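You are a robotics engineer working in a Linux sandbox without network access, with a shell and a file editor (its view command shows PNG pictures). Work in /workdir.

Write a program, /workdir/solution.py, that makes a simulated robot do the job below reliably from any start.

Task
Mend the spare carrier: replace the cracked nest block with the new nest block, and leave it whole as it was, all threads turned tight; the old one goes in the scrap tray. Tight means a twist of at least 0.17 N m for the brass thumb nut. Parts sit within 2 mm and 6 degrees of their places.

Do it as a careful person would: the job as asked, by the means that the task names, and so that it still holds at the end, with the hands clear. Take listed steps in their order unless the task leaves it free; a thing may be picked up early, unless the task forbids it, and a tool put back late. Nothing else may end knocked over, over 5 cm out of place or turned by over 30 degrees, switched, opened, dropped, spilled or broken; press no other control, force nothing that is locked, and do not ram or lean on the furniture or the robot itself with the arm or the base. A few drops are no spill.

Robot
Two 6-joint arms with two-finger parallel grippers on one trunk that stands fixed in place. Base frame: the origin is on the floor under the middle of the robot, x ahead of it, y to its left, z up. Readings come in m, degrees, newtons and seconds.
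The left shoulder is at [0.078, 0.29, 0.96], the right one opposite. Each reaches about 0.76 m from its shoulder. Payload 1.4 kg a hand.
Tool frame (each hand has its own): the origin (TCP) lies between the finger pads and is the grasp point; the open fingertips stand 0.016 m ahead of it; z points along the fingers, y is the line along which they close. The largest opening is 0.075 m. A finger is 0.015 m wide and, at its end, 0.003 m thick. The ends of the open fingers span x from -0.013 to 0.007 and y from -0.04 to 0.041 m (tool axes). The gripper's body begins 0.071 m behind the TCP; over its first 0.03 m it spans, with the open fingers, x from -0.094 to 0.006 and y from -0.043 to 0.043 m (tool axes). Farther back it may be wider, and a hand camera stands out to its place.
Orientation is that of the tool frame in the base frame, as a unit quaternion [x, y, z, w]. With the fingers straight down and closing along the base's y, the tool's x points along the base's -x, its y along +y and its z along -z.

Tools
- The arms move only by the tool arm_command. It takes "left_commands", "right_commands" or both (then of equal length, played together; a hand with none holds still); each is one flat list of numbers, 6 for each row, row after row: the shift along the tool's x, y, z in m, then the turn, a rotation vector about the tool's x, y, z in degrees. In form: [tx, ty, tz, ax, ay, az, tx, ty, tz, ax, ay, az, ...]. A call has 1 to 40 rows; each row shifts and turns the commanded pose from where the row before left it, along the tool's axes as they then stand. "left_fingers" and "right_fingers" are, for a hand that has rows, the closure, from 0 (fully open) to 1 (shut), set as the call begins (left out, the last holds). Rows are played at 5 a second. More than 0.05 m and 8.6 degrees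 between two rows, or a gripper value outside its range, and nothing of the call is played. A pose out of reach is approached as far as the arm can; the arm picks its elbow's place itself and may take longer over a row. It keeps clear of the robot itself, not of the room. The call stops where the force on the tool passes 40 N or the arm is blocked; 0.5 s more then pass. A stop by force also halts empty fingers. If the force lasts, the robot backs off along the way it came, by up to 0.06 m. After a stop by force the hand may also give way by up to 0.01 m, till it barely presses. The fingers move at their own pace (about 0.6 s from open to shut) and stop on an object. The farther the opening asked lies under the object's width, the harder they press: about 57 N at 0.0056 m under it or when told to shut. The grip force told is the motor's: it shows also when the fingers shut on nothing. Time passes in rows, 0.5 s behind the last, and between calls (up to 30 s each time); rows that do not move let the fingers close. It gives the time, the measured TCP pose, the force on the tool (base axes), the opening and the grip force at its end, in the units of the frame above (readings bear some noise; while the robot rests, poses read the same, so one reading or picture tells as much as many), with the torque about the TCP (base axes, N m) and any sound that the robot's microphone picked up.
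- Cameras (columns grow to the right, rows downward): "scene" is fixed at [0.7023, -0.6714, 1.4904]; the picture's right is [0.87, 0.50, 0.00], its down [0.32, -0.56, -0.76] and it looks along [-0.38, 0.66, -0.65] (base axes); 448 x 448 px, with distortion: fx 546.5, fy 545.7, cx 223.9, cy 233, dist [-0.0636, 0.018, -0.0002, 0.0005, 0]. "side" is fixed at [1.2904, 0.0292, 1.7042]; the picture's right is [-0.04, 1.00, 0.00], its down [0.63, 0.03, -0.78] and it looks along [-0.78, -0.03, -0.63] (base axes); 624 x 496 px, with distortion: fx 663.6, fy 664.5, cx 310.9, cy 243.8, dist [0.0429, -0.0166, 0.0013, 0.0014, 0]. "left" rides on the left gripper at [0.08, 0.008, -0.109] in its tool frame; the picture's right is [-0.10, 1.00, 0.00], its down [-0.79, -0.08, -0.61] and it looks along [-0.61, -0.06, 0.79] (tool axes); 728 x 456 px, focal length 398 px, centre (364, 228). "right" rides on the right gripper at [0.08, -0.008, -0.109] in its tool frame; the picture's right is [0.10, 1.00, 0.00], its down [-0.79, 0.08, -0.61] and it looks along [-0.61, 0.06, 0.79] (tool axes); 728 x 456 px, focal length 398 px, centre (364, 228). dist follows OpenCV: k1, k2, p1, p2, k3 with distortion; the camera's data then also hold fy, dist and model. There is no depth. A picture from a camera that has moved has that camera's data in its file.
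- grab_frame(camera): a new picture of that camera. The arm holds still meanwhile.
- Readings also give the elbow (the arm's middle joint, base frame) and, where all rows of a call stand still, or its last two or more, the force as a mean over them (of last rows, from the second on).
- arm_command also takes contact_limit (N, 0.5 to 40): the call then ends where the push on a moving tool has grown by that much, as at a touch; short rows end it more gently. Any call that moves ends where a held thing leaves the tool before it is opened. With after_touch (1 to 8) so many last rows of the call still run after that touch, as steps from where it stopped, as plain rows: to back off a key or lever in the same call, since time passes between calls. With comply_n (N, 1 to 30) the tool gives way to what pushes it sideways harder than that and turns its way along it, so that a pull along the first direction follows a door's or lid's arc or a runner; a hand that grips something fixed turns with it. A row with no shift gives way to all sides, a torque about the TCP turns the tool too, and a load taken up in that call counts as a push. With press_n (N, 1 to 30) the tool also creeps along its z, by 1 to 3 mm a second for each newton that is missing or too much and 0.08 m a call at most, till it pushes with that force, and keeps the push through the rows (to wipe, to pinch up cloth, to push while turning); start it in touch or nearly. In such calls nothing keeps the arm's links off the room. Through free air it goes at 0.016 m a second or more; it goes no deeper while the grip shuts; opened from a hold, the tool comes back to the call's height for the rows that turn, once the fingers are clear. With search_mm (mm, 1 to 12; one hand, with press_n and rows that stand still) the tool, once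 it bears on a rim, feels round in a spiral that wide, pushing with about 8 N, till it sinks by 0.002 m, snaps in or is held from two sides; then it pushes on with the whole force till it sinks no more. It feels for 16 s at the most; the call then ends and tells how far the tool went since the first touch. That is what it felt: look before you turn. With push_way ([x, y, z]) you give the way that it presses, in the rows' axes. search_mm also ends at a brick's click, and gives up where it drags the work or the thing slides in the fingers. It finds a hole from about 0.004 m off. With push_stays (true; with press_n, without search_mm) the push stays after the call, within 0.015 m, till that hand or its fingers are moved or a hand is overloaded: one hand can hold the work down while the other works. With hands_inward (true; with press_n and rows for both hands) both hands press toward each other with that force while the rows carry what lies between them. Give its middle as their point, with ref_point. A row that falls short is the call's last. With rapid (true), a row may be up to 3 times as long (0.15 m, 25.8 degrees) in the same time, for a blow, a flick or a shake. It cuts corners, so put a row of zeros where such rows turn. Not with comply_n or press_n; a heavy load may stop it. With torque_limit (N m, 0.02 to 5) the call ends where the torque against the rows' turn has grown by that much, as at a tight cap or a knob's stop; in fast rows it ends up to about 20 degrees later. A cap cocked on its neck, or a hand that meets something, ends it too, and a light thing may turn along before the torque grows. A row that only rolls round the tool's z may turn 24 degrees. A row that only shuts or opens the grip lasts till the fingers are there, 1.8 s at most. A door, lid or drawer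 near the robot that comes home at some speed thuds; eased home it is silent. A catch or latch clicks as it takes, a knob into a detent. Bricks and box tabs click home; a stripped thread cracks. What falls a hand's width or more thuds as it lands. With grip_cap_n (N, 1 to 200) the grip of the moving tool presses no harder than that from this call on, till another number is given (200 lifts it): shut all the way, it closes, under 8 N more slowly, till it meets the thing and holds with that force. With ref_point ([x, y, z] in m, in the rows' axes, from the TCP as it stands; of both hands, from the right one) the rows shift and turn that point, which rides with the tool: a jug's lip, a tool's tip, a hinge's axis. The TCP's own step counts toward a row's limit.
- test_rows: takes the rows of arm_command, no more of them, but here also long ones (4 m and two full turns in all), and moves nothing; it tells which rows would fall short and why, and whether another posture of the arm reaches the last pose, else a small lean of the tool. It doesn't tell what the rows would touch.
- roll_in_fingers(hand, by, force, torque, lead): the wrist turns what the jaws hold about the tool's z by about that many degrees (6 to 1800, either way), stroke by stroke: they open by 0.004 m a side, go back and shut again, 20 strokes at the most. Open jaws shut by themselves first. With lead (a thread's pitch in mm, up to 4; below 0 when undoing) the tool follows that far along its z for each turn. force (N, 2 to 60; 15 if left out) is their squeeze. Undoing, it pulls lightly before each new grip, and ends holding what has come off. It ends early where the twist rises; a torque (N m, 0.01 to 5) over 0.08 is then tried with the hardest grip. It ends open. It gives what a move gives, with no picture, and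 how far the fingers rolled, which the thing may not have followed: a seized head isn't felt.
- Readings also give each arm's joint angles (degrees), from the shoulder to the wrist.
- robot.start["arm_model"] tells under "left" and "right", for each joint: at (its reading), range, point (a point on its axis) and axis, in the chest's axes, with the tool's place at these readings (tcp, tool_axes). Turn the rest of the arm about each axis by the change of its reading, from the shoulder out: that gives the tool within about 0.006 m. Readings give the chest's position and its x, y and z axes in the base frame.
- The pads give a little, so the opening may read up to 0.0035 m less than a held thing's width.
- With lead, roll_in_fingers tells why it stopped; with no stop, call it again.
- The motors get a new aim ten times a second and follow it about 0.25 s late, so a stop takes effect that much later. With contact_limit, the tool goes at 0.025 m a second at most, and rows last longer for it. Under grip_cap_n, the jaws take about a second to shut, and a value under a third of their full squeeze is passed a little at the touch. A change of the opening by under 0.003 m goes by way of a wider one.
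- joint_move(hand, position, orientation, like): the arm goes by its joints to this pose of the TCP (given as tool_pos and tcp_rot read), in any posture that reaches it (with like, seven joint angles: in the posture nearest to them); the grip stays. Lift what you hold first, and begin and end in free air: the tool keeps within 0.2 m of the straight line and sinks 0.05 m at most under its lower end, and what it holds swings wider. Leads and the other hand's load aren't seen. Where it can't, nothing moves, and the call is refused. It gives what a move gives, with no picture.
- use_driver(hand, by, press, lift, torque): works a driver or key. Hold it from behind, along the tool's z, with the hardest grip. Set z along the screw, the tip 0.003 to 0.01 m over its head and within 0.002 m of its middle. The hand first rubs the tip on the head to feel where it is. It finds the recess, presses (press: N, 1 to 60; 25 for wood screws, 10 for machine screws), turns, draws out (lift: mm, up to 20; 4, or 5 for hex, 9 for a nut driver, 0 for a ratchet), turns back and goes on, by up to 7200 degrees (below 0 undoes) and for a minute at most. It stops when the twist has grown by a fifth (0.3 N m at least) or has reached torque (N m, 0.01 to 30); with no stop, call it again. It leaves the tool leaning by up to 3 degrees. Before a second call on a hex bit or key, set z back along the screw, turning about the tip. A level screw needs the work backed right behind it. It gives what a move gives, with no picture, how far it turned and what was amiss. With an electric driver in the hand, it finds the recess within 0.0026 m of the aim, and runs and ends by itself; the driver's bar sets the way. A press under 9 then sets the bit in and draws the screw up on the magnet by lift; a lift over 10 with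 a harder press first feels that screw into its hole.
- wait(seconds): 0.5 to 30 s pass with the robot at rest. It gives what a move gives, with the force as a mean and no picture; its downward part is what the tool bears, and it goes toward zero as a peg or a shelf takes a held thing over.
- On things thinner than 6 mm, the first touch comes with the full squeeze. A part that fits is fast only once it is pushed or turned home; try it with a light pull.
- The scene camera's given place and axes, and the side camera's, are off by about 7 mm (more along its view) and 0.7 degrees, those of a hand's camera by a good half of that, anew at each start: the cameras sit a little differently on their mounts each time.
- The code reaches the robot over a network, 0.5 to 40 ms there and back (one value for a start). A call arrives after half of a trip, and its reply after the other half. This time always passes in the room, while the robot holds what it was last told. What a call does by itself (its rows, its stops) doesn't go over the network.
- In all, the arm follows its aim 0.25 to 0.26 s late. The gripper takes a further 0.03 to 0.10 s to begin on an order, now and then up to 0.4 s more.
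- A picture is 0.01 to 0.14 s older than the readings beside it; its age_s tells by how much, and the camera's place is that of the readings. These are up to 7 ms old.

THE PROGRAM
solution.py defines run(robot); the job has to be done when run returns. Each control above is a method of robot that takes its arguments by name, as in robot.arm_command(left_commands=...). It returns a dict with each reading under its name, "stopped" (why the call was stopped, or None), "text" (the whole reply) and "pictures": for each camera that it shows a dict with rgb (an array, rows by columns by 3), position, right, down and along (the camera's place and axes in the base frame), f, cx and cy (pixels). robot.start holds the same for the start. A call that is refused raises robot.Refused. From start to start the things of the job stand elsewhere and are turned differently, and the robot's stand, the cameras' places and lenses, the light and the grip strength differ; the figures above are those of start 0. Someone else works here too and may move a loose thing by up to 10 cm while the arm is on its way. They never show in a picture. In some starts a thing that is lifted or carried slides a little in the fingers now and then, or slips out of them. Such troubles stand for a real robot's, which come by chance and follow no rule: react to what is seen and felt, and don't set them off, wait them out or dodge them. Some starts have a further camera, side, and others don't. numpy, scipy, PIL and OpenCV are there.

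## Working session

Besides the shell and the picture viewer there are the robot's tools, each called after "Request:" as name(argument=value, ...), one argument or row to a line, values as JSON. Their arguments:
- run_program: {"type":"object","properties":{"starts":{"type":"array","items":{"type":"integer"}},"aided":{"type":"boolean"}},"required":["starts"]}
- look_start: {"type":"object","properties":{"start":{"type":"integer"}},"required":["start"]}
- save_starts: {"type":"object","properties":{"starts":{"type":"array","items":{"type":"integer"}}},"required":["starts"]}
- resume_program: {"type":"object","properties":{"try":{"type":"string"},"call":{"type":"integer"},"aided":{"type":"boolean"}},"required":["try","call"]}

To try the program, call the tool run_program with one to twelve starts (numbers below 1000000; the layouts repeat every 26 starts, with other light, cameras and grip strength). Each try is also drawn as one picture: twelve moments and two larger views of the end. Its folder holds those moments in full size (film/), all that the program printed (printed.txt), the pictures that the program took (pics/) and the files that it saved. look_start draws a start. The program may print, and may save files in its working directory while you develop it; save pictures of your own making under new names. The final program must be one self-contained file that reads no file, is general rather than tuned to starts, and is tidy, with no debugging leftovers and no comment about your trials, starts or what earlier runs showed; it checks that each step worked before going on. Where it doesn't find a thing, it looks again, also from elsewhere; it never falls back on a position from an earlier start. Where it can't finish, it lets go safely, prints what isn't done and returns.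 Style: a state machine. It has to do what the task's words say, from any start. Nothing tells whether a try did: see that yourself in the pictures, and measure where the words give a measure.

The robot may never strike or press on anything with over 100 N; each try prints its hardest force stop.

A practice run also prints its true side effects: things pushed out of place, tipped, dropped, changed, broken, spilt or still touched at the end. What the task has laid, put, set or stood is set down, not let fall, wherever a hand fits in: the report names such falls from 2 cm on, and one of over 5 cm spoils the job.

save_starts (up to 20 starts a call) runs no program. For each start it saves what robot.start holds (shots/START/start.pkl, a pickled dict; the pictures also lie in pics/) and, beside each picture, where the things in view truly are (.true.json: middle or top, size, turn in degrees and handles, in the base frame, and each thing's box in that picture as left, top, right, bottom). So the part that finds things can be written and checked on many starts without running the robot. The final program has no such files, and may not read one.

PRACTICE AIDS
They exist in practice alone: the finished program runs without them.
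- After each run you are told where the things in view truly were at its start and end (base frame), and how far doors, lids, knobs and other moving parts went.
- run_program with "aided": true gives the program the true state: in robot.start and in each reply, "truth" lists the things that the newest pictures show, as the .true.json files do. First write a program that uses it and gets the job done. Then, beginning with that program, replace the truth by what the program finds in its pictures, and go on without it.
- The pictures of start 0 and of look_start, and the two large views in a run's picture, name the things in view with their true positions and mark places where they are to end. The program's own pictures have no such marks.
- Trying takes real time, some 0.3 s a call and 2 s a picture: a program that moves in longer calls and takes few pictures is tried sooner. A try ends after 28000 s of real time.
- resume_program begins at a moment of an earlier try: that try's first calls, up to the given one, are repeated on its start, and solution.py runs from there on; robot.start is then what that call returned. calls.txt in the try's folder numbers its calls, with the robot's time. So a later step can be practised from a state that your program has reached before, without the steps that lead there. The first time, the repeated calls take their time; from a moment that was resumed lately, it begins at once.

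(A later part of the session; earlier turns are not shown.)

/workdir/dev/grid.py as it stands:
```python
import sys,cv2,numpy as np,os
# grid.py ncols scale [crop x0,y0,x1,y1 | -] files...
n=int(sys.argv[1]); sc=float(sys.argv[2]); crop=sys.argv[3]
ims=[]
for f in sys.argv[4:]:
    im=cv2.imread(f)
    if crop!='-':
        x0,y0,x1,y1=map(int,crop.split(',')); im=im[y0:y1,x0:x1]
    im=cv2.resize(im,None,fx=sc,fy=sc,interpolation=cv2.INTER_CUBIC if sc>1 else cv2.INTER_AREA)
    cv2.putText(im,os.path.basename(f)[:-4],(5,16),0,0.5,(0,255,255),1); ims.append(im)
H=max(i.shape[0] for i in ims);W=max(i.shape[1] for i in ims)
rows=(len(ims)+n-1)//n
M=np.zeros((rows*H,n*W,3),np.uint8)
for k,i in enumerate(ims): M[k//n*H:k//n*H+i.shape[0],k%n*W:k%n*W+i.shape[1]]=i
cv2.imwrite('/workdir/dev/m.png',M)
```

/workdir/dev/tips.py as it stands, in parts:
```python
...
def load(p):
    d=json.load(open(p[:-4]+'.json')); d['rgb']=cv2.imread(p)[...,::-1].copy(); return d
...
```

View /workdir/runs/044_start9015/film.png

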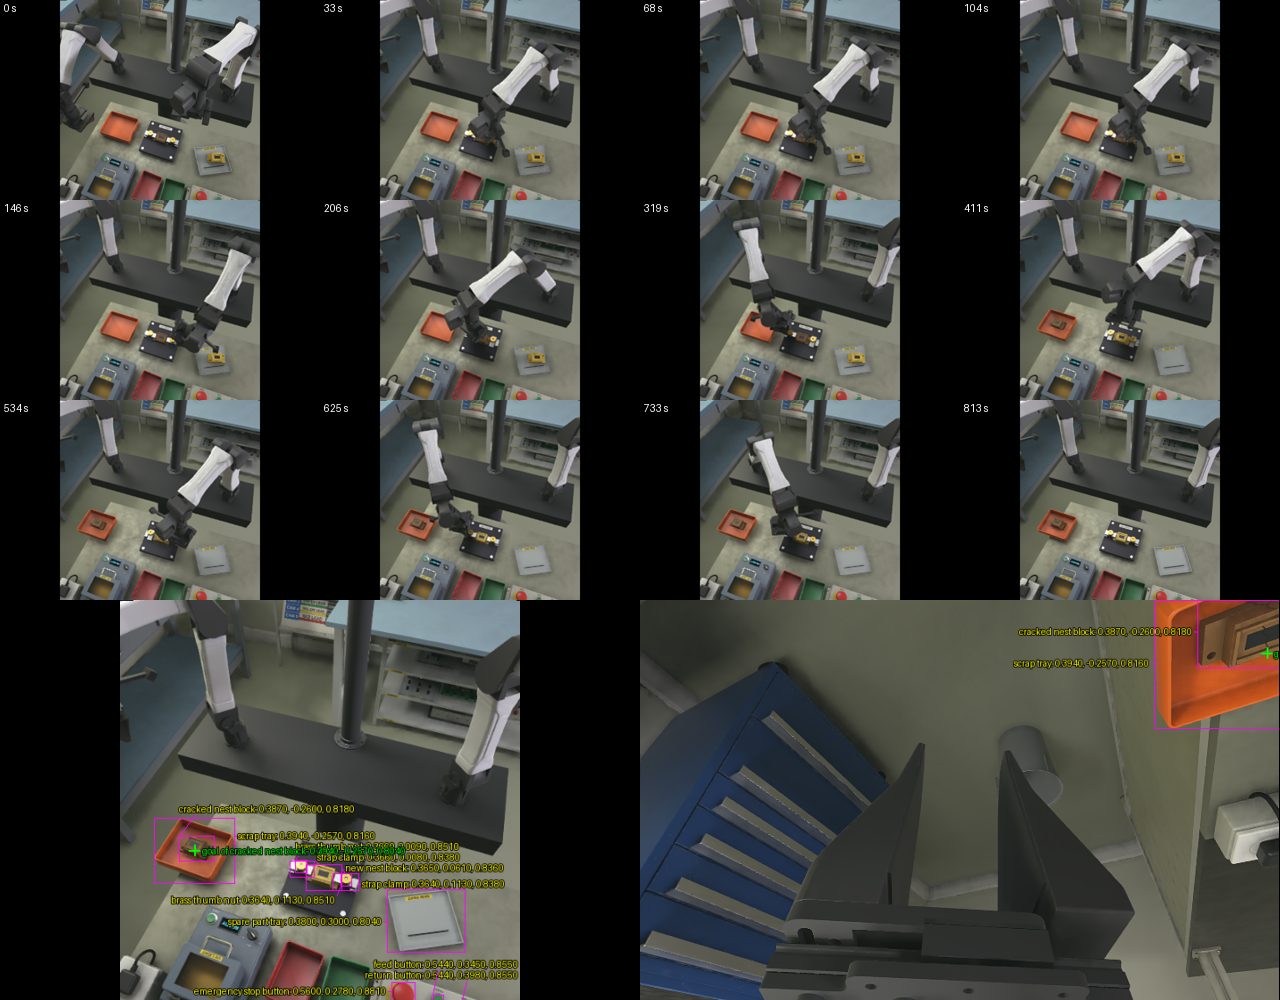

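```bash
cd /workdir; ls runs/044_start9015/film; ls runs/044_start9015/pics | grep png | tr '\n' ' '; echo; grep -n grab runs/044_start9015/calls.txt | awk '{printf "%s@%s ",$1,$2}' | sed 's/[0-9]*://g'
```

```text
00_0s.png
01_33s.png
02_68s.png
03_104s.png
04_146s.png
05_206s.png
06_319s.png
07_411s.png
08_534s.png
09_625s.png
10_733s.png
11_813s.png
000_left.png 000_right.png 000_scene.png 000_side.png 007_scene.png 010_left.png 014_left.png 017_left.png 019_left.png 028_left.png 037_left.png 046_left.png 055_left.png 064_left.png 073_left.png 082_left.png 091_left.png 100_left.png 104_left.png 108_left.png 110_left.png 115_left.png 118_left.png 120_left.png 122_left.png 127_left.png 130_left.png 132_left.png 135_left.png 143_left.png 152_left.png 160_left.png 168_left.png 176_left.png 184_left.png 192_left.png 200_left.png 207_left.png 215_left.png 220_right.png 223_right.png 225_right.png 228_right.png 236_right.png 239_right.png 241_right.png 243_right.png 248_right.png 249_scene.png 252_right.png 255_right.png 259_right.png 264_right.png 265_scene.png 267_right.png 274_right.png 275_scene.png 279_left.png 282_left.png 285_left.png 289_left.png 292_left.png 297_left.png 305_left.png 307_left.png 314_left.png 317_left.png 319_left.png 322_left.png 326_left.png 328_left.png 330_left.png 332_left.png 337_left.png 340_left.png 342_left.png 344_left.png 354_left.png 361_left.png 369_left.png 376_left.png 384_left.png 391_left.png 398_left.png 406_left.png 413_left.png 437_left.png 451_left.png 456_right.png 458_right.png 461_right.png 465_right.png 467_right.png 469_right.png 471_right.png 477_right.png 480_right.png 482_right.png 484_right.png 492_right.png 500_right.png 507_right.png 514_right.png 522_right.png 529_right.png 536_right.png 544_right.png 552_right.png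 577_right.png 591_right.png 595_right.png 600_left.png 
6@9.1 8@15.7 11@23.9 13@27.4 15@30.5 22@40.5 29@52.3 36@64.6 43@76.8 50@89.1 57@101.2 64@113.5 71@125.7 78@137.8 82@144.1 85@146.6 87@147.9 92@151.9 94@153.6 96@155.2 98@158.7 102@163.0 105@167.8 107@170.7 109@173.7 116@183.7 124@196.8 131@209.2 138@221.6 145@233.8 152@246.3 159@259.1 166@271.4 173@283.6 180@294.3 184@303.0 187@307.4 189@309.3 192@311.5 200@317.6 202@319.4 204@321.1 206@324.4 211@329.4 212@330.5 215@336.3 218@338.4 222@343.8 226@351.3 227@352.4 229@355.9 236@366.0 237@366.8 241@373.4 244@376.9 247@379.1 251@384.9 253@390.6 258@396.2 266@402.1 268@404.3 274@411.5 277@414.4 279@416.8 282@418.9 286@422.6 288@424.9 290@426.8 292@429.8 296@434.9 299@441.2 301@444.3 303@447.6 312@458.8 319@470.9 326@482.9 333@494.9 340@506.6 347@518.5 354@530.4 361@542.2 368@553.2 391@583.0 404@598.7 409@607.7 411@610.1 414@612.2 418@616.1 420@618.3 422@620.1 424@623.2 429@628.2 432@635.1 434@638.2 436@641.2 444@651.5 451@663.8 458@675.5 465@687.1 472@699.6 479@711.2 486@723.2 493@735.0 501@746.7 525@778.2 539@795.4 543@799.9 548@808.9 
```

```bash
cd /workdir && ls runs/044_start9015/ && ls runs/044_start9015/pics | sed -n 1,400p | grep png | tr '\n' ' ' && sed -n 205,250p runs/044_start9015/calls.txt | cut -c1-260 && cat runs/044_start9015/printed.txt | head -50
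```

```text
calls.txt
film
film.png
pics
printed.txt
solution.py
000_left.png 000_right.png 000_scene.png 000_side.png 007_scene.png 010_left.png 014_left.png 017_left.png 019_left.png 028_left.png 037_left.png 046_left.png 055_left.png 064_left.png 073_left.png 082_left.png 091_left.png 100_left.png 104_left.png 108_left.png 110_left.png 115_left.png 118_left.png 120_left.png 122_left.png 127_left.png 130_left.png 132_left.png 135_left.png 143_left.png 152_left.png 160_left.png 168_left.png 176_left.png 184_left.png 192_left.png 200_left.png 207_left.png 215_left.png 220_right.png 223_right.png 225_right.png 228_right.png 236_right.png 239_right.png 241_right.png 243_right.png 248_right.png 249_scene.png 252_right.png 255_right.png 259_right.png 264_right.png 265_scene.png 267_right.png 274_right.png 275_scene.png 279_left.png 282_left.png 285_left.png 289_left.png 292_left.png 297_left.png 305_left.png 307_left.png 314_left.png 317_left.png 319_left.png 322_left.png 326_left.png 328_left.png 330_left.png 332_left.png 337_left.png 340_left.png 342_left.png 344_left.png 354_left.png 361_left.png 369_left.png 376_left.png 384_left.png 391_left.png 398_left.png 406_left.png 413_left.png 437_left.png 451_left.png 456_right.png 458_right.png 461_right.png 465_right.png 467_right.png 469_right.png 471_right.png 477_right.png 480_right.png 482_right.png 484_right.png 492_right.png 500_right.png 507_right.png 514_right.png 522_right.png 529_right.png 536_right.png 544_right.png 552_right.png 577_right.png 591_right.png 595_right.png 600_left.png 205 324.4 s arm_command
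206 324.4 s grab_frame
207 326.0 s arm_command
208 326.7 s arm_command
209 327.6 s arm_command
210 329.4 s arm_command
211 329.4 s grab_frame
212 330.5 s grab_frame
213 334.7 s arm_command
214 336.3 s arm_command
215 336.3 s grab_frame
216 337.7 s arm_command
217 338.4 s arm_command
218 338.4 s grab_frame
219 340.6 s arm_command
220 342.1 s arm_command
221 343.8 s arm_command
222 343.8 s grab_frame
223 345.0 s arm_command
224 345.8 s arm_command
225 351.3 s arm_command
226 351.3 s grab_frame
227 352.4 s grab_frame
228 355.9 s arm_command
229 355.9 s grab_frame
230 360.1 s arm_command
231 361.4 s arm_command
232 362.4 s arm_command
233 363.3 s arm_command
234 364.6 s arm_command
235 366.0 s arm_command
236 366.0 s grab_frame
237 366.8 s grab_frame
238 370.5 s arm_command
239 371.4 s arm_command
240 373.4 s arm_command
241 373.4 s grab_frame
242 375.4 s arm_command
243 376.9 s arm_command
244 376.9 s grab_frame
245 378.4 s arm_command
246 379.1 s arm_command
247 379.1 s grab_frame
248 380.9 s arm_command
249 382.4 s arm_command
250 384.9 s arm_command
The carrier is mended.
```

```bash
cd /workdir && P=runs/044_start9015/pics && python3 dev/grid.py 3 1.3 - $P/007_scene.png $P/249_scene.png $P/265_scene.png && cp dev/m.png dev/m1.png && python3 dev/grid.py 3 0.75 - $P/248_right.png $P/252_right.png $P/255_right.png $P/259_right.png $P/264_right.png $P/267_right.png && cp dev/m.png dev/m2.png
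```

```text
(no output)
```

View /workdir/dev/m1.png

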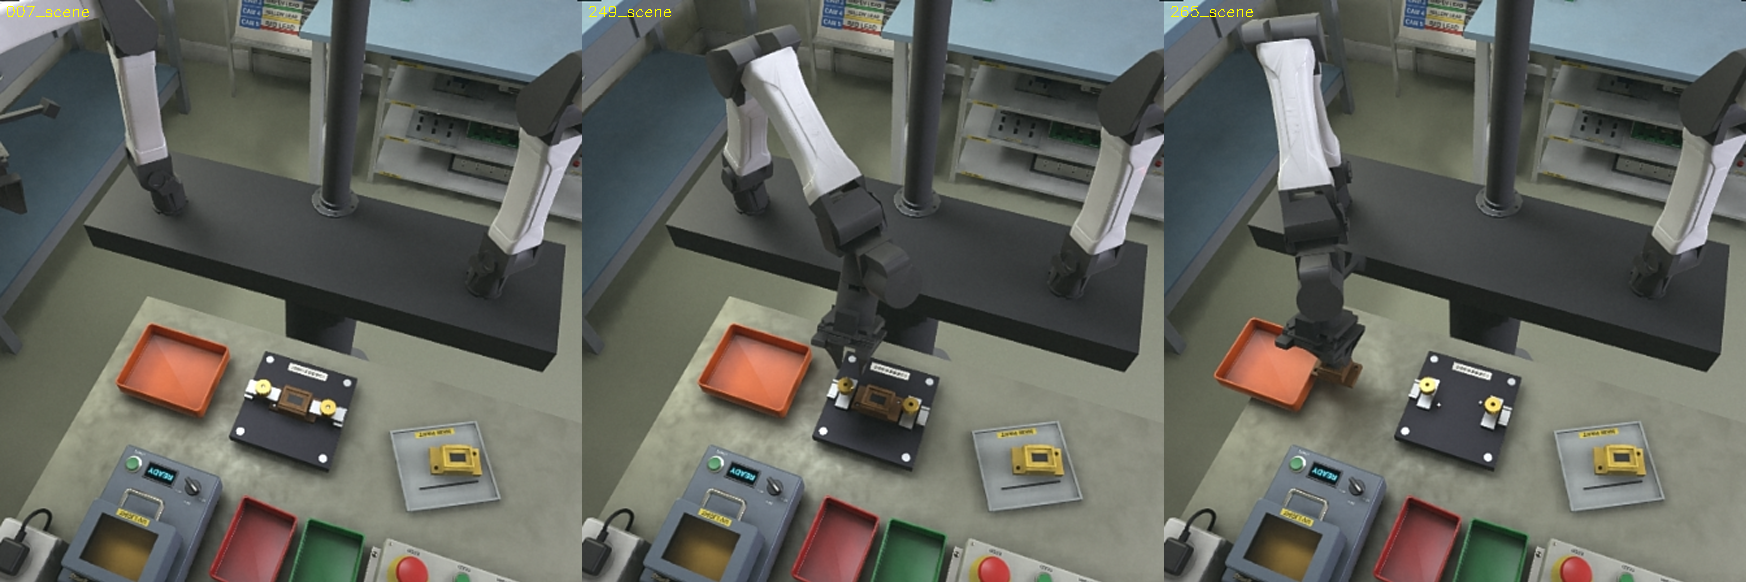

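View /workdir/dev/m2.png

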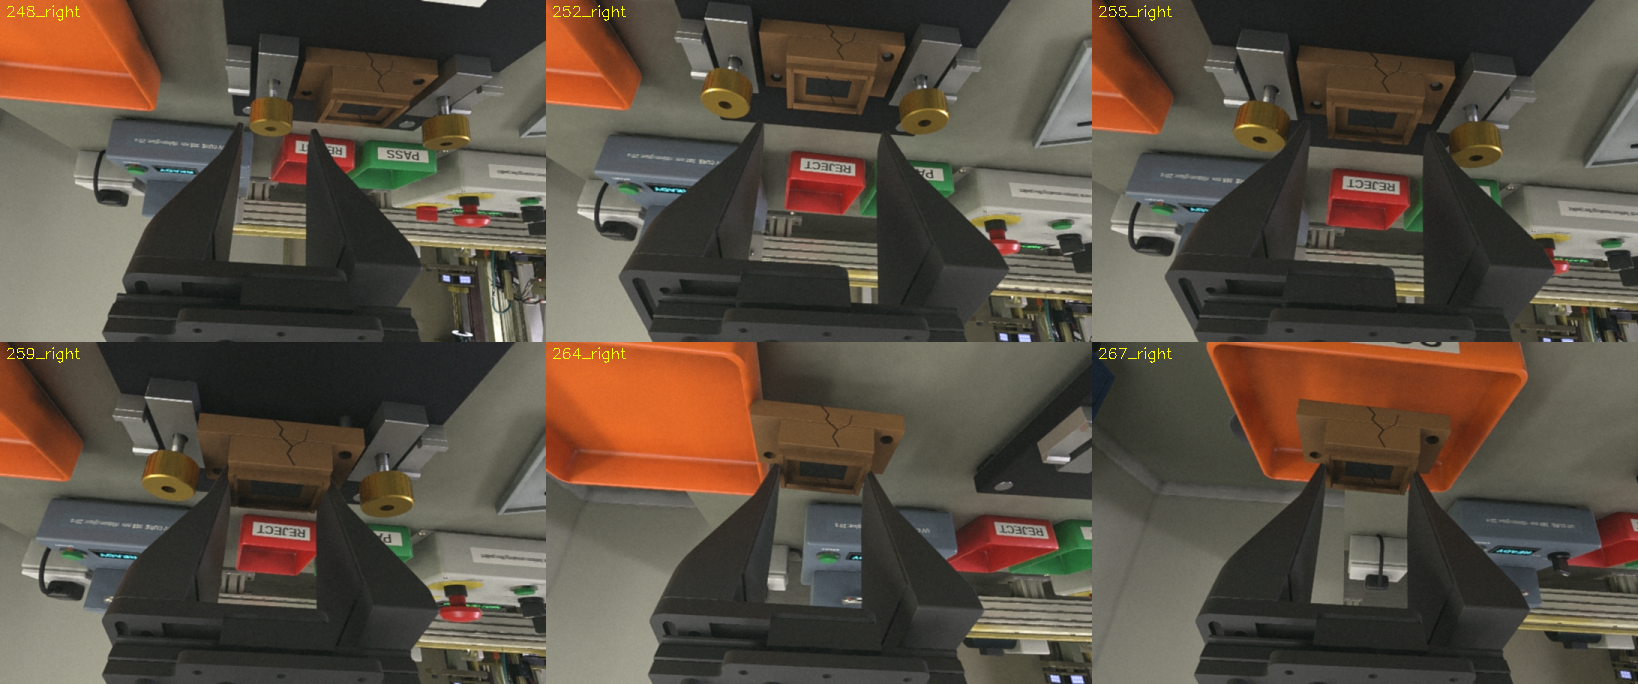

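```bash
cd /workdir && cat dev/job.py
```

```text
from core import *


# ---------------------------------------------------------------- what is known of the bench

BLOCK_FACES = [(x, y, 24) for x in (-18, -11, 11, 18) for y in (-18, -9, 0, 9, 18)]
LEANS = [(pitch, 0) for pitch in (-34, -17, 17, 34)] + [(0, roll) for roll in (-42, -28, -14, 14, 28, 42)]
TRAY_FLOOR = [(x, y, 4) for x in (-45, 0, 45) for y in (-58, -29, 0, 29, 58)]
TRAY_FLOOR_HEIGHT = 4.0
OLD, NEW = 'brown', 'yellow'


def forward_of(pose, direction=0.0):
    """The pose of a thing that looks the same when turned by half a turn, with its x nearer to the direction."""
    return pose if abs(wrap(heading(pose) - direction)) <= 90 else pose @ at(yaw=180)


class Bench:
    """Finds the things in pictures, and keeps the poses of the carrier and its parts."""

    def __init__(self, robot):
        self.robot = robot
        self.cameras = [name for name in ('scene', 'side') if name in robot.start['pictures']]
        self.carrier, self.known = None, {}
        self.parts = {'block': (BLOCK, np.eye(4))}
        for end in (1, -1):
            self.parts['strap', end] = STRAP, at(0, end * STUD, STRAP_FOOT)
            self.parts['nut', end] = NUT, at(0, end * STUD, STRAP_TOP)
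        self.unsure = set()

    def overviews(self):
        for name in self.cameras:
            yield View(self.robot.grab_frame(camera=name)['pictures'][name])

    def solids(self, but=None):
        """The carrier and its parts as they stand, for hiding what lies behind them."""
        parts = [(shape, self.carrier @ pose) for name, (shape, pose) in self.parts.items() if name != but]
        return [(CARRIER, self.carrier)] + parts

    def assembly(self):
        """The outline of the carrier with those parts whose place is certain."""
        shape = Outline([(CARRIER, np.eye(4))] + [part for name, part in self.parts.items() if name not in self.unsure])
        shape.parts += [self.parts[name] for name in self.unsure if name in self.parts]
        return shape

    def spot_carrier(self, view):
        """The carrier anywhere in a picture, starting from patches that may be a nut or the old block."""
        shape = self.assembly()
        seeds = [(place, (-STUD, STUD)) for place in view.patches('yellow', PLATE + 0.03, 700)[:6]]
        seeds += [(place, (0,)) for place in view.patches(OLD, PLATE + 0.02, 2400)[:3]]
        for place, shifts in seeds:
            poses = [level(place, PLATE, yaw) @ at(y=y) for yaw in range(-90, 90, 5) for y in shifts]
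            pose, share, count = view.match(shape, poses, 12, spread(10, 8, 2, 3))
            if share > 0.55 and count > 200:
                return pose
        return None

    def see(self, arm, view=None, held=()):
        """A picture from the hand, by which the carrier's pose and the arm's errors are put right."""
        view, shape, pose = view or arm.look(), self.assembly(), None
        known = self.known.get(arm.hand)
        if known is not None:
            pose, share, count = self.carrier_near(view, known, held)
        if known is None or share < 0.55 or count < 80:
            near = self.carrier if known is None else known
            poses = [near @ at(z=z, yaw=yaw) for yaw in range(-12, 13, 3) for z in (-15, -5, 5, 15)]
            pose, share, count = view.match(shape, poses, 46, spread(20, 15, 4, 5), held)
            if share < 0.55 or count < 120:
                pose = self.spot_carrier(view)
        if pose is None:
            self.known.pop(arm.hand, None)
            raise Trouble('the carrier is not where it was last seen')
        return self.placed(arm, view, pose)

    def glance(self, arm):
        """The same from a hand that holds part of the carrier, and is so low that it may not make it out."""
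        view = arm.look()
        pose, share, count = self.carrier_near(view, self.known[arm.hand])
        return self.placed(arm, view, pose) if share >= 0.55 and count >= 80 else view

    def carrier_near(self, view, known, held=()):
        return view.match(self.assembly(), [known @ at(z=z) for z in (-3, 0, 3)], 7, spread(5, 4, 1, 1.5), held)

    def placed(self, arm, view, pose):
        """Takes note of the carrier's pose in a view, and gives the view with its own pose put right."""
        known = self.known.get(arm.hand)
        moved = known is None or (np.abs(offset(pose, known))[[0, 1, 5]] > (6, 6, 2.5)).any()
        if moved and known is not None:
            self.known.clear()
        self.carrier = self.known[arm.hand] = arm.learn(levelled(pose, PLATE) if moved else known, pose, moved)
        if known is not None and (np.abs(offset(pose, known))[[0, 1, 5]] > (25, 25, 12)).any():
            raise Trouble('the carrier has moved')
        view.pose = self.carrier @ inv(pose) @ view.pose
        return view

    def nut_rise(self, view, end):
        """How far (mm) a nut stands above its seat, or None if its outline is too faint."""
        others = self.solids(('nut', end))
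        poses = [self.carrier @ at(0, end * STUD, STRAP_TOP + rise) for rise in np.arange(-1, 9, 0.5)]
        start = view.search(NUT, poses, blur=1, others=others)[0]
        pose, share, count = view.fit(NUT, start, spread(0.1, 3, 0.1, 0.01), (3, 2, 2), others)
        if share < 0.5 or count < 25:
            return None
        height = offset(pose, self.carrier)[2]
        self.parts['nut', end] = NUT, at(0, end * STUD, height)
        return height - STRAP_TOP

    def fit_strap(self, view, end, states, blur):
        """Fits of a strap, begun from the likeliest of some angles and heights: share, count, angle, height."""
        others = self.solids(('strap', end))
        poses = [self.carrier @ self.strap_pose(end, *state) for state in states]
        for start in view.search(STRAP, poses, blur=blur, others=others, keep=5):
            pose, share, count = view.fit(STRAP, start, spread(0.4, 1.5, 1.5, 3), (2 * blur, blur + 1, 2, 2), others)
            local = inv(self.carrier) @ pose
            yield share, count, wrap(end * heading(local) - 60, 180) + 60, local[2, 3] / MM

    def strap_state(self, view, end):
        """How far (degrees) a strap's heel is swung toward the robot, and its height (mm) over the plate."""
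        states = [(angle, height) for angle in range(-30, 150, 2) for height in self.strap_rests(angle)]
        share, count, angle, height = max(self.fit_strap(view, end, states, 2), key=lambda fit: fit[0] * fit[1] ** 0.5)
        if share < 0.5 or count < 25:
            raise Trouble('a strap clamp is not seen on its stud')
        self.parts['strap', end] = STRAP, self.strap_pose(end, angle, height)
        return angle, height

    def held_strap_height(self, view, end, angle, height):
        """The height of a strap that the fingers hold near an angle and a height; that height if they hide it."""
        states = [(angle + turn, height + rise) for turn in range(-6, 7, 2) for rise in range(-4, 5)]
        share, count, _, seen = max(self.fit_strap(view, end, states, 1))
        return seen if share > 0.5 and count >= 15 else height

    @staticmethod
    def strap_rests(angle):
        """The heights at which a strap may lie: on its support, on the support's lugs, or on the plate."""
        return [height for height, low, high in ((10, -8, 8), (14, -30, -2), (14, 2, 80), (0, 70, 110),
                                                 (10, 70, 80), (14, 100, 150)) if low <= angle <= high]

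    @staticmethod
    def strap_pose(end, angle, height):
        """A strap's pose on the carrier, with y toward its heel."""
        return at(0, end * STUD, height, end * angle + (0 if end > 0 else 180))

    def block_near(self, view, colour, poses, reach, sigma, least=0.52):
        pose, share, count = view.match(BLOCK, poses, reach, sigma, self.solids('block'))
        return pose if share > least and count > 60 and view.share_of(colour, pose, BLOCK_FACES) > 0.5 else None

    def spot_block(self, view, colour, near=None):
        """A loose block anywhere in a picture: standing on the bench, in a tray or on the carrier, or else leaning."""
        places = view.patches(colour, TABLE + 0.02, 4200)[:5]
        if near is not None:
            places = sorted(places + [near[:2, 3]], key=lambda place: np.linalg.norm(place - near[:2, 3]))
        standing = [at(z=z, yaw=yaw) for yaw in range(-90, 90, 6) for z in (3, 14, 25)]
        leaning = [at(0, 0, z, yaw, *lean) @ at(z=-14) for yaw in range(-90, 90, 8) for z in (24, 36) for lean in LEANS]
        sigma = spread(10, 10, 6, 4)
        return first(self.block_near(view, colour, [level(place, TABLE) @ pose for pose in poses], 24, sigma, least)
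                     for poses, least in ((standing, 0.7), (standing + leaning, 0.52)) for place in places)

    def tray_near(self, view, poses, reach, others=()):
        pose, share, count = view.match(TRAY, poses, reach, spread(10, 3, 1, 3), self.solids() + list(others))
        found = share > 0.36 and count > 40 and view.share_of('orange', pose, TRAY_FLOOR, others) > 0.5
        return levelled(pose, TABLE) if found else None

    def spot_tray(self, view):
        return first(self.tray_near(view, [level(place, TABLE, yaw) for yaw in range(-90, 90, 4)], 20)
                     for place in view.patches('orange', TABLE + 0.02, 21000)[:2])


# ---------------------------------------------------------------- the job

LOOSE = 5.3         # mm that a nut is undone: the strap clears its lugs and the nut stays on the thread
PITCH = 1.0         # mm of a nut's thread
TIGHT = 0.17        # N m
NUT_GRIP, UNDO_GRIP, STRAP_GRIP, BLOCK_GRIP = 30.0, 45.0, 55.0, 50.0
SWUNG = 89.0        # degrees that a strap is swung to free the block
CARRY = 16.5        # mm over the plate at which a block passes above the pins and below the loosened nuts
OVER_TRAY = 39.0    # mm over the scrap tray's floor at which a block passes above its rim
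LANE = -55.0        # x of the free strip along the front of the plate
HOVER = 58.0        # mm over the plate at which the fingertips clear everything on the carrier
OVER_NUT = 11.0     # mm that the open fingers are lifted from a nut before they turn
ROOM = 5.0          # degrees that every joint keeps from its limit
OWN_HAND = {1: 'left', -1: 'right'}


class Nut:
    """A thumb nut's height over its seat: its turns are counted, and pictures check the count."""

    def __init__(self):
        self.rise, self.tight, self.excess = 0.0, True, np.zeros(3)

    def turned(self, angle):
        self.rise += angle / 360 * PITCH

    def seen(self, rise):
        """Pictures overrule the count only as far as two of the last three differ from it beyond their own error."""
        if rise is None:
            return
        self.excess = np.r_[self.excess[1:], rise - self.rise]
        change = np.median(self.excess) - np.clip(np.median(self.excess), -0.5, 1.1)
        self.rise, self.excess = self.rise + change, self.excess - change


class Job:
    """The state machine. Each state looks first, does one step, checks it and names the next state."""
    TRIES = 6
    CARRYING = 'scrap', 'seat', 'hand_over'

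    def __init__(self, robot):
        self.robot, self.bench = robot, Bench(robot)
        self.arms = {hand: Arm(robot, hand) for hand in ('left', 'right')}
        self.arm, self.parked = self.arms['left'], set()
        self.nuts, self.end, self.wanted = {1: Nut(), -1: Nut()}, 1, OLD
        self.block, self.tray, self.in_hand = None, None, None
        self.left_to_do = ['free the cracked block', 'put it in the scrap tray', 'seat the new block',
                           'clamp it and tighten the nuts']
        self.state, self.visits = 'survey', Counter()

    def run(self):
        while self.state != 'finish':
            self.step()
        self.guarded(self.let_go)
        for arm in self.arms.values():
            self.guarded(self.park, arm)
        print('Not done: %s.' % '; '.join(self.left_to_do) if self.left_to_do else 'The carrier is mended.')

    def step(self):
        key = self.state, self.end, self.wanted
        self.visits[key] += 1
        try:
            self.state = getattr(self, self.state)() if self.visits[key] <= self.TRIES else self.give_up()
        except (Trouble, self.robot.Refused) as trouble:
            print('%s: %s' % (key[0], trouble))
            if self.state in self.CARRYING and self.holds_block() and self.visits[key] % 2:
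                return
            self.guarded(self.let_go)
            self.guarded(self.back_off, self.arm)
            if self.arm.astray:
                self.guarded(self.park, self.arm)
            if self.state in self.CARRYING:
                self.state = 'pick'

    def give_up(self):
        """A cracked block that is off the carrier but cannot be got into the tray does not hold up the rest."""
        if self.wanted == OLD and 'block' not in self.bench.parts and self.in_hand is None:
            self.wanted, self.block = NEW, None
            return 'pick'
        return 'finish'

    def guarded(self, action, *arguments):
        for _ in range(2):
            try:
                return action(*arguments)
            except (Trouble, self.robot.Refused) as trouble:
                print('%s: %s' % (action.__name__, trouble))

    def done(self, step):
        if step in self.left_to_do:
            self.left_to_do.remove(step)

    # ------------------------------------------------------------ getting about

    @property
    def carrier(self):
        return self.bench.known.get(self.arm.hand, self.bench.carrier)

    @property
    def nut(self):
        return self.nuts[self.end]

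    def holds_block(self):
        return self.in_hand is not None and self.arm.gripping and 40 < self.arm.opening < 46.5

    def let_go(self):
        """Sets a held block down on whatever lies below it, and frees the fingers."""
        arm = self.arm
        if self.holds_block():
            for _ in range(12):
                before = arm.pose
                arm.move(lifted(before, -9), pace=3)
                if before[2, 3] - arm.pose[2, 3] < 3 * MM:
                    break
            self.block = arm.pose @ self.in_hand
        self.in_hand = None
        if arm.gripping:
            arm.jaws(arm.opening + (4 if arm.opening < 21 else 12))

    @staticmethod
    def back_off(arm):
        """Lifts a hand that is low till it clears the things on the bench."""
        rise = (PLATE - arm.pose[2, 3]) / MM + HOVER + FINGERTIP
        if rise > 5 and arm.posture(lifted(arm.pose, rise)) is not None:
            arm.move(lifted(arm.pose, rise), pace=10)
        elif rise > 5:
            arm.follow([arm.raised(arm.joints, arm.pose[2, 3] + rise * MM * part / 6) for part in range(1, 7)])

    def park(self, arm):
        if arm.hand not in self.parked:
            side = 1 if arm.hand == 'left' else -1
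            self.back_off(arm)
            arm.travel(grip_pose(250, 470 * side, 1000, 30 * side, 12))
            self.parked.add(arm.hand)
            if arm.astray:
                self.guarded(arm.anchor)
< truncated lines 303-663 >
...n strap @ grip_pose(0, grasp.out, grasp.up, -90, grasp.pitch)

    def plan_heel(self, angles):
        """The grasp of a strap's heel that leaves the joints room; a flatter one only where the arm is stretched."""
        for least, pitches in ((15, (38, 42, 34)), (ROOM, (38, 42, 34, 46)), (-ROOM, (46, 42, 38, 34))):
            for pitch in pitches:
                grasp = SimpleNamespace(pitch=pitch, out=17.2, up=12.6)
                if self.arm.room(*[self.heel_pose(grasp, angle, z) for angle in angles for z in (0, 40)]) > least:
                    return grasp
        return None

    def swing(self, goal, rest):
        """Takes a strap by its heel, lifts it against the nut, swings it to an angle and lays it down."""
        bench, end = self.bench, self.end
        arm = self.use(OWN_HAND[end])
        grasp = self.plan_heel((0, 45, 90))
        if grasp is None:
            raise Trouble('a strap clamp is out of reach')
        bench.unsure.add(('strap', end))
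        arm.jaws(33)
        angle = wrap(end * heading(bench.parts['strap', end][1]) - 60, 180) + 60
        for _ in range(3):
            arm.travel(self.heel_pose(grasp, angle, 40))
            view, before = bench.see(arm), angle
            angle, height = bench.strap_state(view, end)
            if abs(angle - before) < 15:
                break
        if not self.lies(angle, height, goal, rest):
            top = STRAP_FOOT + self.nut.rise
            self.take_heel(grasp, angle, min(bench.strap_rests(angle) or [height], key=lambda z: abs(z - height)))
            self.turn_heel(grasp, angle, goal, self.lift_heel(grasp, angle, top))
            self.lay_heel(grasp, goal, rest, top)
            arm.jaws(33)
            if arm.opening < 29:
                arm.jaws(22)
            arm.move(self.heel_pose(grasp, goal, max(rest, 4) + 10) @ at(z=-8), self.heel_pose(grasp, goal, 40), pace=8)
            angle, height = bench.strap_state(bench.see(arm), end)
        if not self.lies(angle, height, goal, rest):
            raise Trouble('the strap lies at %.0f degrees and %.0f mm, not at %.0f and %.0f' % (angle, height, goal, rest))

    @staticmethod
    def lies(angle, height, goal, rest):
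        return abs(angle - goal) < (3.8 if rest else 7) and abs(height - rest) < 2

    def take_heel(self, grasp, angle, height):
        """Grips a strap: above the support's lugs, or on the plate as deep as the lug beside it allows."""
        arm, low = self.arm, height < 5
        if low:
            grasp.out, grasp.up = 20.5, 10.8
        for short in (16, 6):
            near = self.heel_pose(grasp, angle, height) @ at(z=-short)
            arm.move(near, pace=8)
            arm.settle(near, 1.8, 1.5, 4, near[:3, 2])
            self.bench.see(arm)
        grip = self.heel_pose(grasp, angle, height)
        if low:
            arm.move(grip, grip @ at(z=4), pace=3)
            arm.move(arm.pose)
        else:
            arm.move(grip, pace=3)
            arm.settle(grip, 2.0, 0.9, 5)
        if arm.miss(grip)[:3] @ grip[:3, 2] > (4.5 if low else 2.5) * MM:
            raise Trouble('the fingers do not get down beside the strap')
        arm.jaws(0, STRAP_GRIP)
        self.check_heel()
        self.bench.glance(arm)
        strap = self.carrier @ Bench.strap_pose(self.end, angle, height)
        grasp.out, grasp.up = offset(arm.pose @ at(-1, 0, FINGERTIP), strap)[1:3]

    def check_heel(self):
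        if not 16.5 < self.arm.opening < 21:
            raise Trouble('the fingers are %.0f mm apart, not on the strap' % self.arm.opening)

    def heel_height(self, grasp, angle):
        """The held strap's height over the plate, going by the hand."""
        return -self.arm.miss(self.heel_pose(grasp, angle, 0))[2] / MM

    def lift_heel(self, grasp, angle, top):
        """Draws the strap up against the nut; gives the height to aim at for keeping it there."""
        for pull in (7, 11, 15):
            self.arm.move(self.heel_pose(grasp, angle, top + pull), pace=4)
            self.check_heel()
            view = self.bench.see(self.arm)
            if self.bench.held_strap_height(view, self.end, angle, min(top, self.heel_height(grasp, angle))) > top - 1.2:
                return top + pull
        raise Trouble('the strap does not rise to the nut')

    def turn_heel(self, grasp, angle, goal, height):
        """Swings the lifted strap; where its heel first passes a lug, a picture shows if it has caught."""
        lug = 16 if goal > angle else 66
        for stop in (lug, goal) if min(angle, goal) + 5 < lug < max(angle, goal) - 5 else (goal,):
            before = heading(self.carrier)
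            turn = np.linspace(angle, stop, int(abs(stop - angle) / 7) + 2)[1:]
            self.arm.move(*[self.heel_pose(grasp, step, height) for step in turn])
            self.check_heel()
            self.bench.see(self.arm)
            if abs(wrap(heading(self.carrier) - before)) > 5:
                raise Trouble('the carrier turns with the strap')
            angle = stop

    def lay_heel(self, grasp, angle, rest, top):
        """Lowers the strap into its support, rocking it where it stays on a lug; or else
        toward the plate, as far as the fingers have room to open."""
        arm = self.arm
        arm.settle(self.heel_pose(grasp, angle, top - 0.5), 1.2, 2.5, 3)
        if not rest:
            lowest = self.heel_pose(grasp, angle, np.clip(20 - grasp.up, 4, 10))
            arm.move(lowest, pace=4)
            arm.settle(lowest, 2, 2, 3)
            return
        for rock in (0, 4, -4, 8, -8):
            arm.move(self.heel_pose(grasp, angle + rock, rest - 3), pace=4)
            if rock:
                arm.move(self.heel_pose(grasp, angle, rest - 3), pace=4)
            if self.heel_height(grasp, angle) < rest + 2:
                break
        arm.settle(self.heel_pose(grasp, angle, rest), 1.2, 3, 2)

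    # ------------------------------------------------------------ the blocks

    @staticmethod
    def block_grip(block, pitch):
        """The fingers on the two ends of a block's raised middle."""
        return block @ grip_pose(3, 0, 18, 0, pitch)

    def over(self, block, pitch):
        return self.block_grip(levelled(block, PLATE + (HOVER - 18) * MM), pitch)

    def in_tray(self, block):
        """Whether a block stands on the scrap tray's floor, rather than leaning on its rim."""
        x, y, z = offset(block, self.tray)[:3]
        return abs(x) < 48 and abs(y) < 60 and z < 18 and tilt(block) < 10

    def seated(self, block):
        miss = offset(forward_of(block, heading(self.carrier)), self.carrier)
        return (np.abs(miss) < (1.5, 1.5, 1.5, 2, 2.5, 2.5)).all()

    def find_tray(self):
        """Finds the scrap tray, with the arms out of the way if need be."""
        bench = self.bench
        self.tray = first(bench.spot_tray(view) for view in bench.overviews())
        if self.tray is None and self.in_hand is None:
            for arm in self.arms.values():
                self.park(arm)
            self.tray = first(bench.spot_tray(view) for views in (bench.overviews(), self.sweep()) for view in views)
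        if self.tray is None:
            if self.in_hand is not None:
                self.carry(*self.route(self.carrier @ at(LANE, 0, CARRY)))
            raise Trouble('the scrap tray is not to be seen')

    def find_block(self):
        """Finds a loose block: where it was last, else by the fixed cameras, else by looking along the bench."""
        bench, last, self.block = self.bench, self.block, None
        for views in (None, bench.overviews(), self.cleared(), self.sweep()):
            rough = last if views is None else first(bench.spot_block(view, self.wanted) for view in views)
            if rough is not None:
                self.use(min(self.arms, key=lambda hand: np.linalg.norm(self.arms[hand].chain.points[0, :2] - rough[:2, 3])))
                self.view_from_above(rough)
                self.block = bench.spot_block(self.arm.look(), self.wanted, rough)
                if self.block is not None:
                    return
        raise Trouble('the %s block is not to be seen' % self.wanted)

    def cleared(self):
        """Pictures from the fixed cameras with both arms out of the way."""
        for arm in self.arms.values():
            self.park(arm)
        yield from self.bench.overviews()

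    def see_block(self):
        """The block's pose afresh, from the hand above it."""
        bench, arm = self.bench, self.arm
        if 'block' in bench.parts:
            bench.see(arm)
            return self.carrier @ bench.parts['block'][1]
        view = arm.look()
        poses = [self.block @ at(z=z, yaw=yaw) for z in (-4, 0, 4) for yaw in (-6, -3, 0, 3, 6)]
        pose = bench.block_near(view, self.wanted, poses, 16, spread(8, 4, 2, 4))
        if pose is None:
            raise Trouble('the block is no longer where it was')
        return levelled(pose, pose[2, 3]) if tilt(pose) < 4 else pose

    def spot_in_tray(self, arm, in_hand, least):
        """Where in the scrap tray the arm can best set the block down with its joints so far from their limits, or None."""
        spots = []
        for x, y in ((0, 0), (-8, 0), (0, 20), (0, -20), (-8, 20), (-8, -20)):
            for yaw in range(-75, 76, 15):
                spot = level(apply(forward_of(self.tray), (x * MM, y * MM, 0))[:2], TABLE + TRAY_FLOOR_HEIGHT * MM, yaw)
                room = arm.room(*[lifted(spot, z) @ inv(in_hand) for z in (0, 55)])
                if room > least:
                    spots.append((min(room, 18) - 0.3 * abs(x) - 0.1 * abs(y) - 0.03 * abs(yaw), len(spots), spot))
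        return max(spots)[2] if spots else None

    def place_in_tray(self):
        spot = self.spot_in_tray(self.arm, self.in_hand, 1.0)
        if spot is None:
            raise Trouble('the scrap tray is out of reach')
        return spot

    def plan_pick(self):
        """The hand, its pitch and its heading for taking the block, and whether it gets to the goal with it."""
        plans = []
        for hand, arm in self.arms.items():
            carrier = self.bench.known.get(hand, self.bench.carrier)
            for block in (self.block, self.block @ at(yaw=180)):
                for pitch in (28, 33, 38):
                    grip = self.block_grip(block, pitch)
                    room = arm.room(grip, self.over(block, pitch))
                    camera = offset(grip @ arm.mount, carrier)
                    if room < ROOM or camera[2] < 75 and np.hypot(camera[0], abs(camera[1]) - STUD) < 55:
                        continue
                    in_hand = inv(grip) @ block
                    if self.wanted == OLD:
                        direct = self.spot_in_tray(arm, in_hand, ROOM) is not None
                    else:
                        direct = arm.room(*[carrier @ at(z=z) @ inv(in_hand) for z in (0, 38)]) > ROOM
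                    worth = 100 * direct + min(room, 15) - pitch + 5 * (hand == self.arm.hand) - 0.05 * abs(heading(block))
                    plans.append((worth, hand, pitch, heading(block), direct))
        if not plans:
            raise Trouble('the block is out of reach')
        return max(plans)[1:]

    def route(self, goal):
        """Poses for a held block that lead to a goal round the front of the nuts, or else over them."""
        start = self.arm.pose @ self.in_hand
        (x0, y0), (x1, y1) = offset(start, self.carrier)[:2], offset(goal, self.carrier)[:2]
        above, turn = levelled(start, max(start[2, 3], goal[2, 3])), heading(self.carrier)
        if min(abs(y0), abs(y1)) > 115 and y0 * y1 > 0:
            return [above, goal]
        if abs(x0) < 45 and abs(y0) < 15:
            above = self.carrier @ at(x0, 0, CARRY)
        elif x0 > LANE + 15 and abs(y0) < 100:
            return [levelled(start, PLATE + 0.05), levelled(goal, PLATE + 0.05), goal]
        entry = level(apply(self.carrier, (LANE * MM, np.clip(y0, -125, 125) * MM, 0))[:2], above[2, 3], turn)
        leave = level(apply(self.carrier, (LANE * MM, np.clip(y1, -100, 100) * MM, 0))[:2], goal[2, 3], turn)
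        return [above, entry, leave, goal]

    def carry(self, *poses, pace=14.0):
        """Moves the held block through poses, and checks that it is still held."""
        arm = self.arm
        try:
            arm.move(*[pose @ inv(self.in_hand) for pose in poses], pace=pace)
        finally:
            self.block = arm.pose @ self.in_hand
        if not self.holds_block():
            raise Trouble('the block has slipped out of the fingers')

    def hold_at(self, pose, within):
        """Brings the held block to a pose on the carrier; from too low down it goes up first."""
        goal, held = self.carrier @ pose, self.arm.pose @ self.in_hand
        x, y, z = offset(held, goal)[:3]
        self.carry(*[lifted(held, 2 - z)] * bool(z < -1.5 and np.hypot(x, y) > 3), goal, pace=6)
        self.arm.settle(goal @ inv(self.in_hand), within, 1.2)

    def measure_in_hand(self, view):
        """Finds how the block sits in the fingers, where it may have slid or tipped."""
        tool = self.arm.pose
        held = tool @ self.in_hand
        pinch = inv(held) @ tool @ at(z=8)
        poses = [held @ pinch @ at(pitch=pitch) @ inv(pinch) @ at(z=z) for pitch in range(-21, 22, 3) for z in range(-12, 4, 3)]
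        sigma = np.r_[np.array([4, 1.0, 4]) * MM, np.radians([1.5, 6, 1.5])]
        pose, share, count = view.match(BLOCK, poses, 6, sigma)
        if share < 0.45 or count < 40:
            raise Trouble('the block is not seen in the fingers')
        self.in_hand = inv(view.pose @ inv(self.arm.mount)) @ pose

    def see_held(self):
        view = self.arm.look()
        self.measure_in_hand(view)
        self.bench.see(self.arm, view, [(BLOCK, self.arm.pose @ self.in_hand)])

    def press_home(self):
        """Lowers the block from just over the pins, circling a little if it does not sink; tells if it is down."""
        for radius in (0, 1.2, 2.4):
            circle = [at(radius * np.cos(a), radius * np.sin(a), 2) for a in np.arange(8 * (radius > 0)) * np.pi / 4]
            self.carry(*[self.carrier @ pose for pose in circle + [at(z=-3)]], pace=2.5)
            if offset(self.block, self.carrier)[2] < 3:
                self.see_held()
                miss = offset(self.arm.pose @ self.in_hand, self.carrier)
                if miss[2] < 2 and np.abs(miss[3:5]).max() < 3:
                    return True
        return False

    def set_down(self, spot):
        """Presses the block lightly on to what bears it, lets go and lifts the hand clear."""
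        arm = self.arm
        self.carry(lifted(spot, -3), pace=3)
        arm.move(arm.pose)
        arm.jaws(57)
        self.in_hand = None
        arm.move(lifted(arm.pose, 20), pace=7)
        if arm.room(arm.pose @ at(z=-45)) > ROOM:
            arm.move(arm.pose @ at(z=-45))
        self.back_off(arm)


def run(robot):
    Job(robot).run()
```

```bash
cd /workdir && for n in 259 264 267; do python3 -c "
import json;d=json.load(open('runs/044_start9015/pics/${n}_right.json'));print($n,d)"; done; cat dev/peek.py
```

```text
259 {'position': [0.2367, 0.0532, 0.9302], 'right': [-0.1447, 0.9885, -0.0442], 'down': [0.3839, 0.0972, 0.9182], 'along': [0.912, 0.1159, -0.3936], 'f': 398.4, 'cx': 364.0, 'cy': 228.0, 'age_s': 0.111}
264 {'position': [0.2469, -0.1551, 0.9333], 'right': [-0.1329, 0.99, -0.049], 'down': [0.3704, 0.0955, 0.924], 'along': [0.9194, 0.1047, -0.3793], 'f': 398.4, 'cx': 364.0, 'cy': 228.0, 'age_s': 0.112}
267 {'position': [0.2368, -0.2634, 0.9451], 'right': [-0.1218, 0.9889, -0.0852], 'down': [0.3514, 0.1232, 0.9281], 'along': [0.9283, 0.0831, -0.3625], 'f': 398.4, 'cx': 364.0, 'cy': 228.0, 'age_s': 0.099}
def run(robot):
    print(robot.start['text'][:1500])
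    robot.grab_frame(camera='left')
    robot.grab_frame(camera='scene')
```

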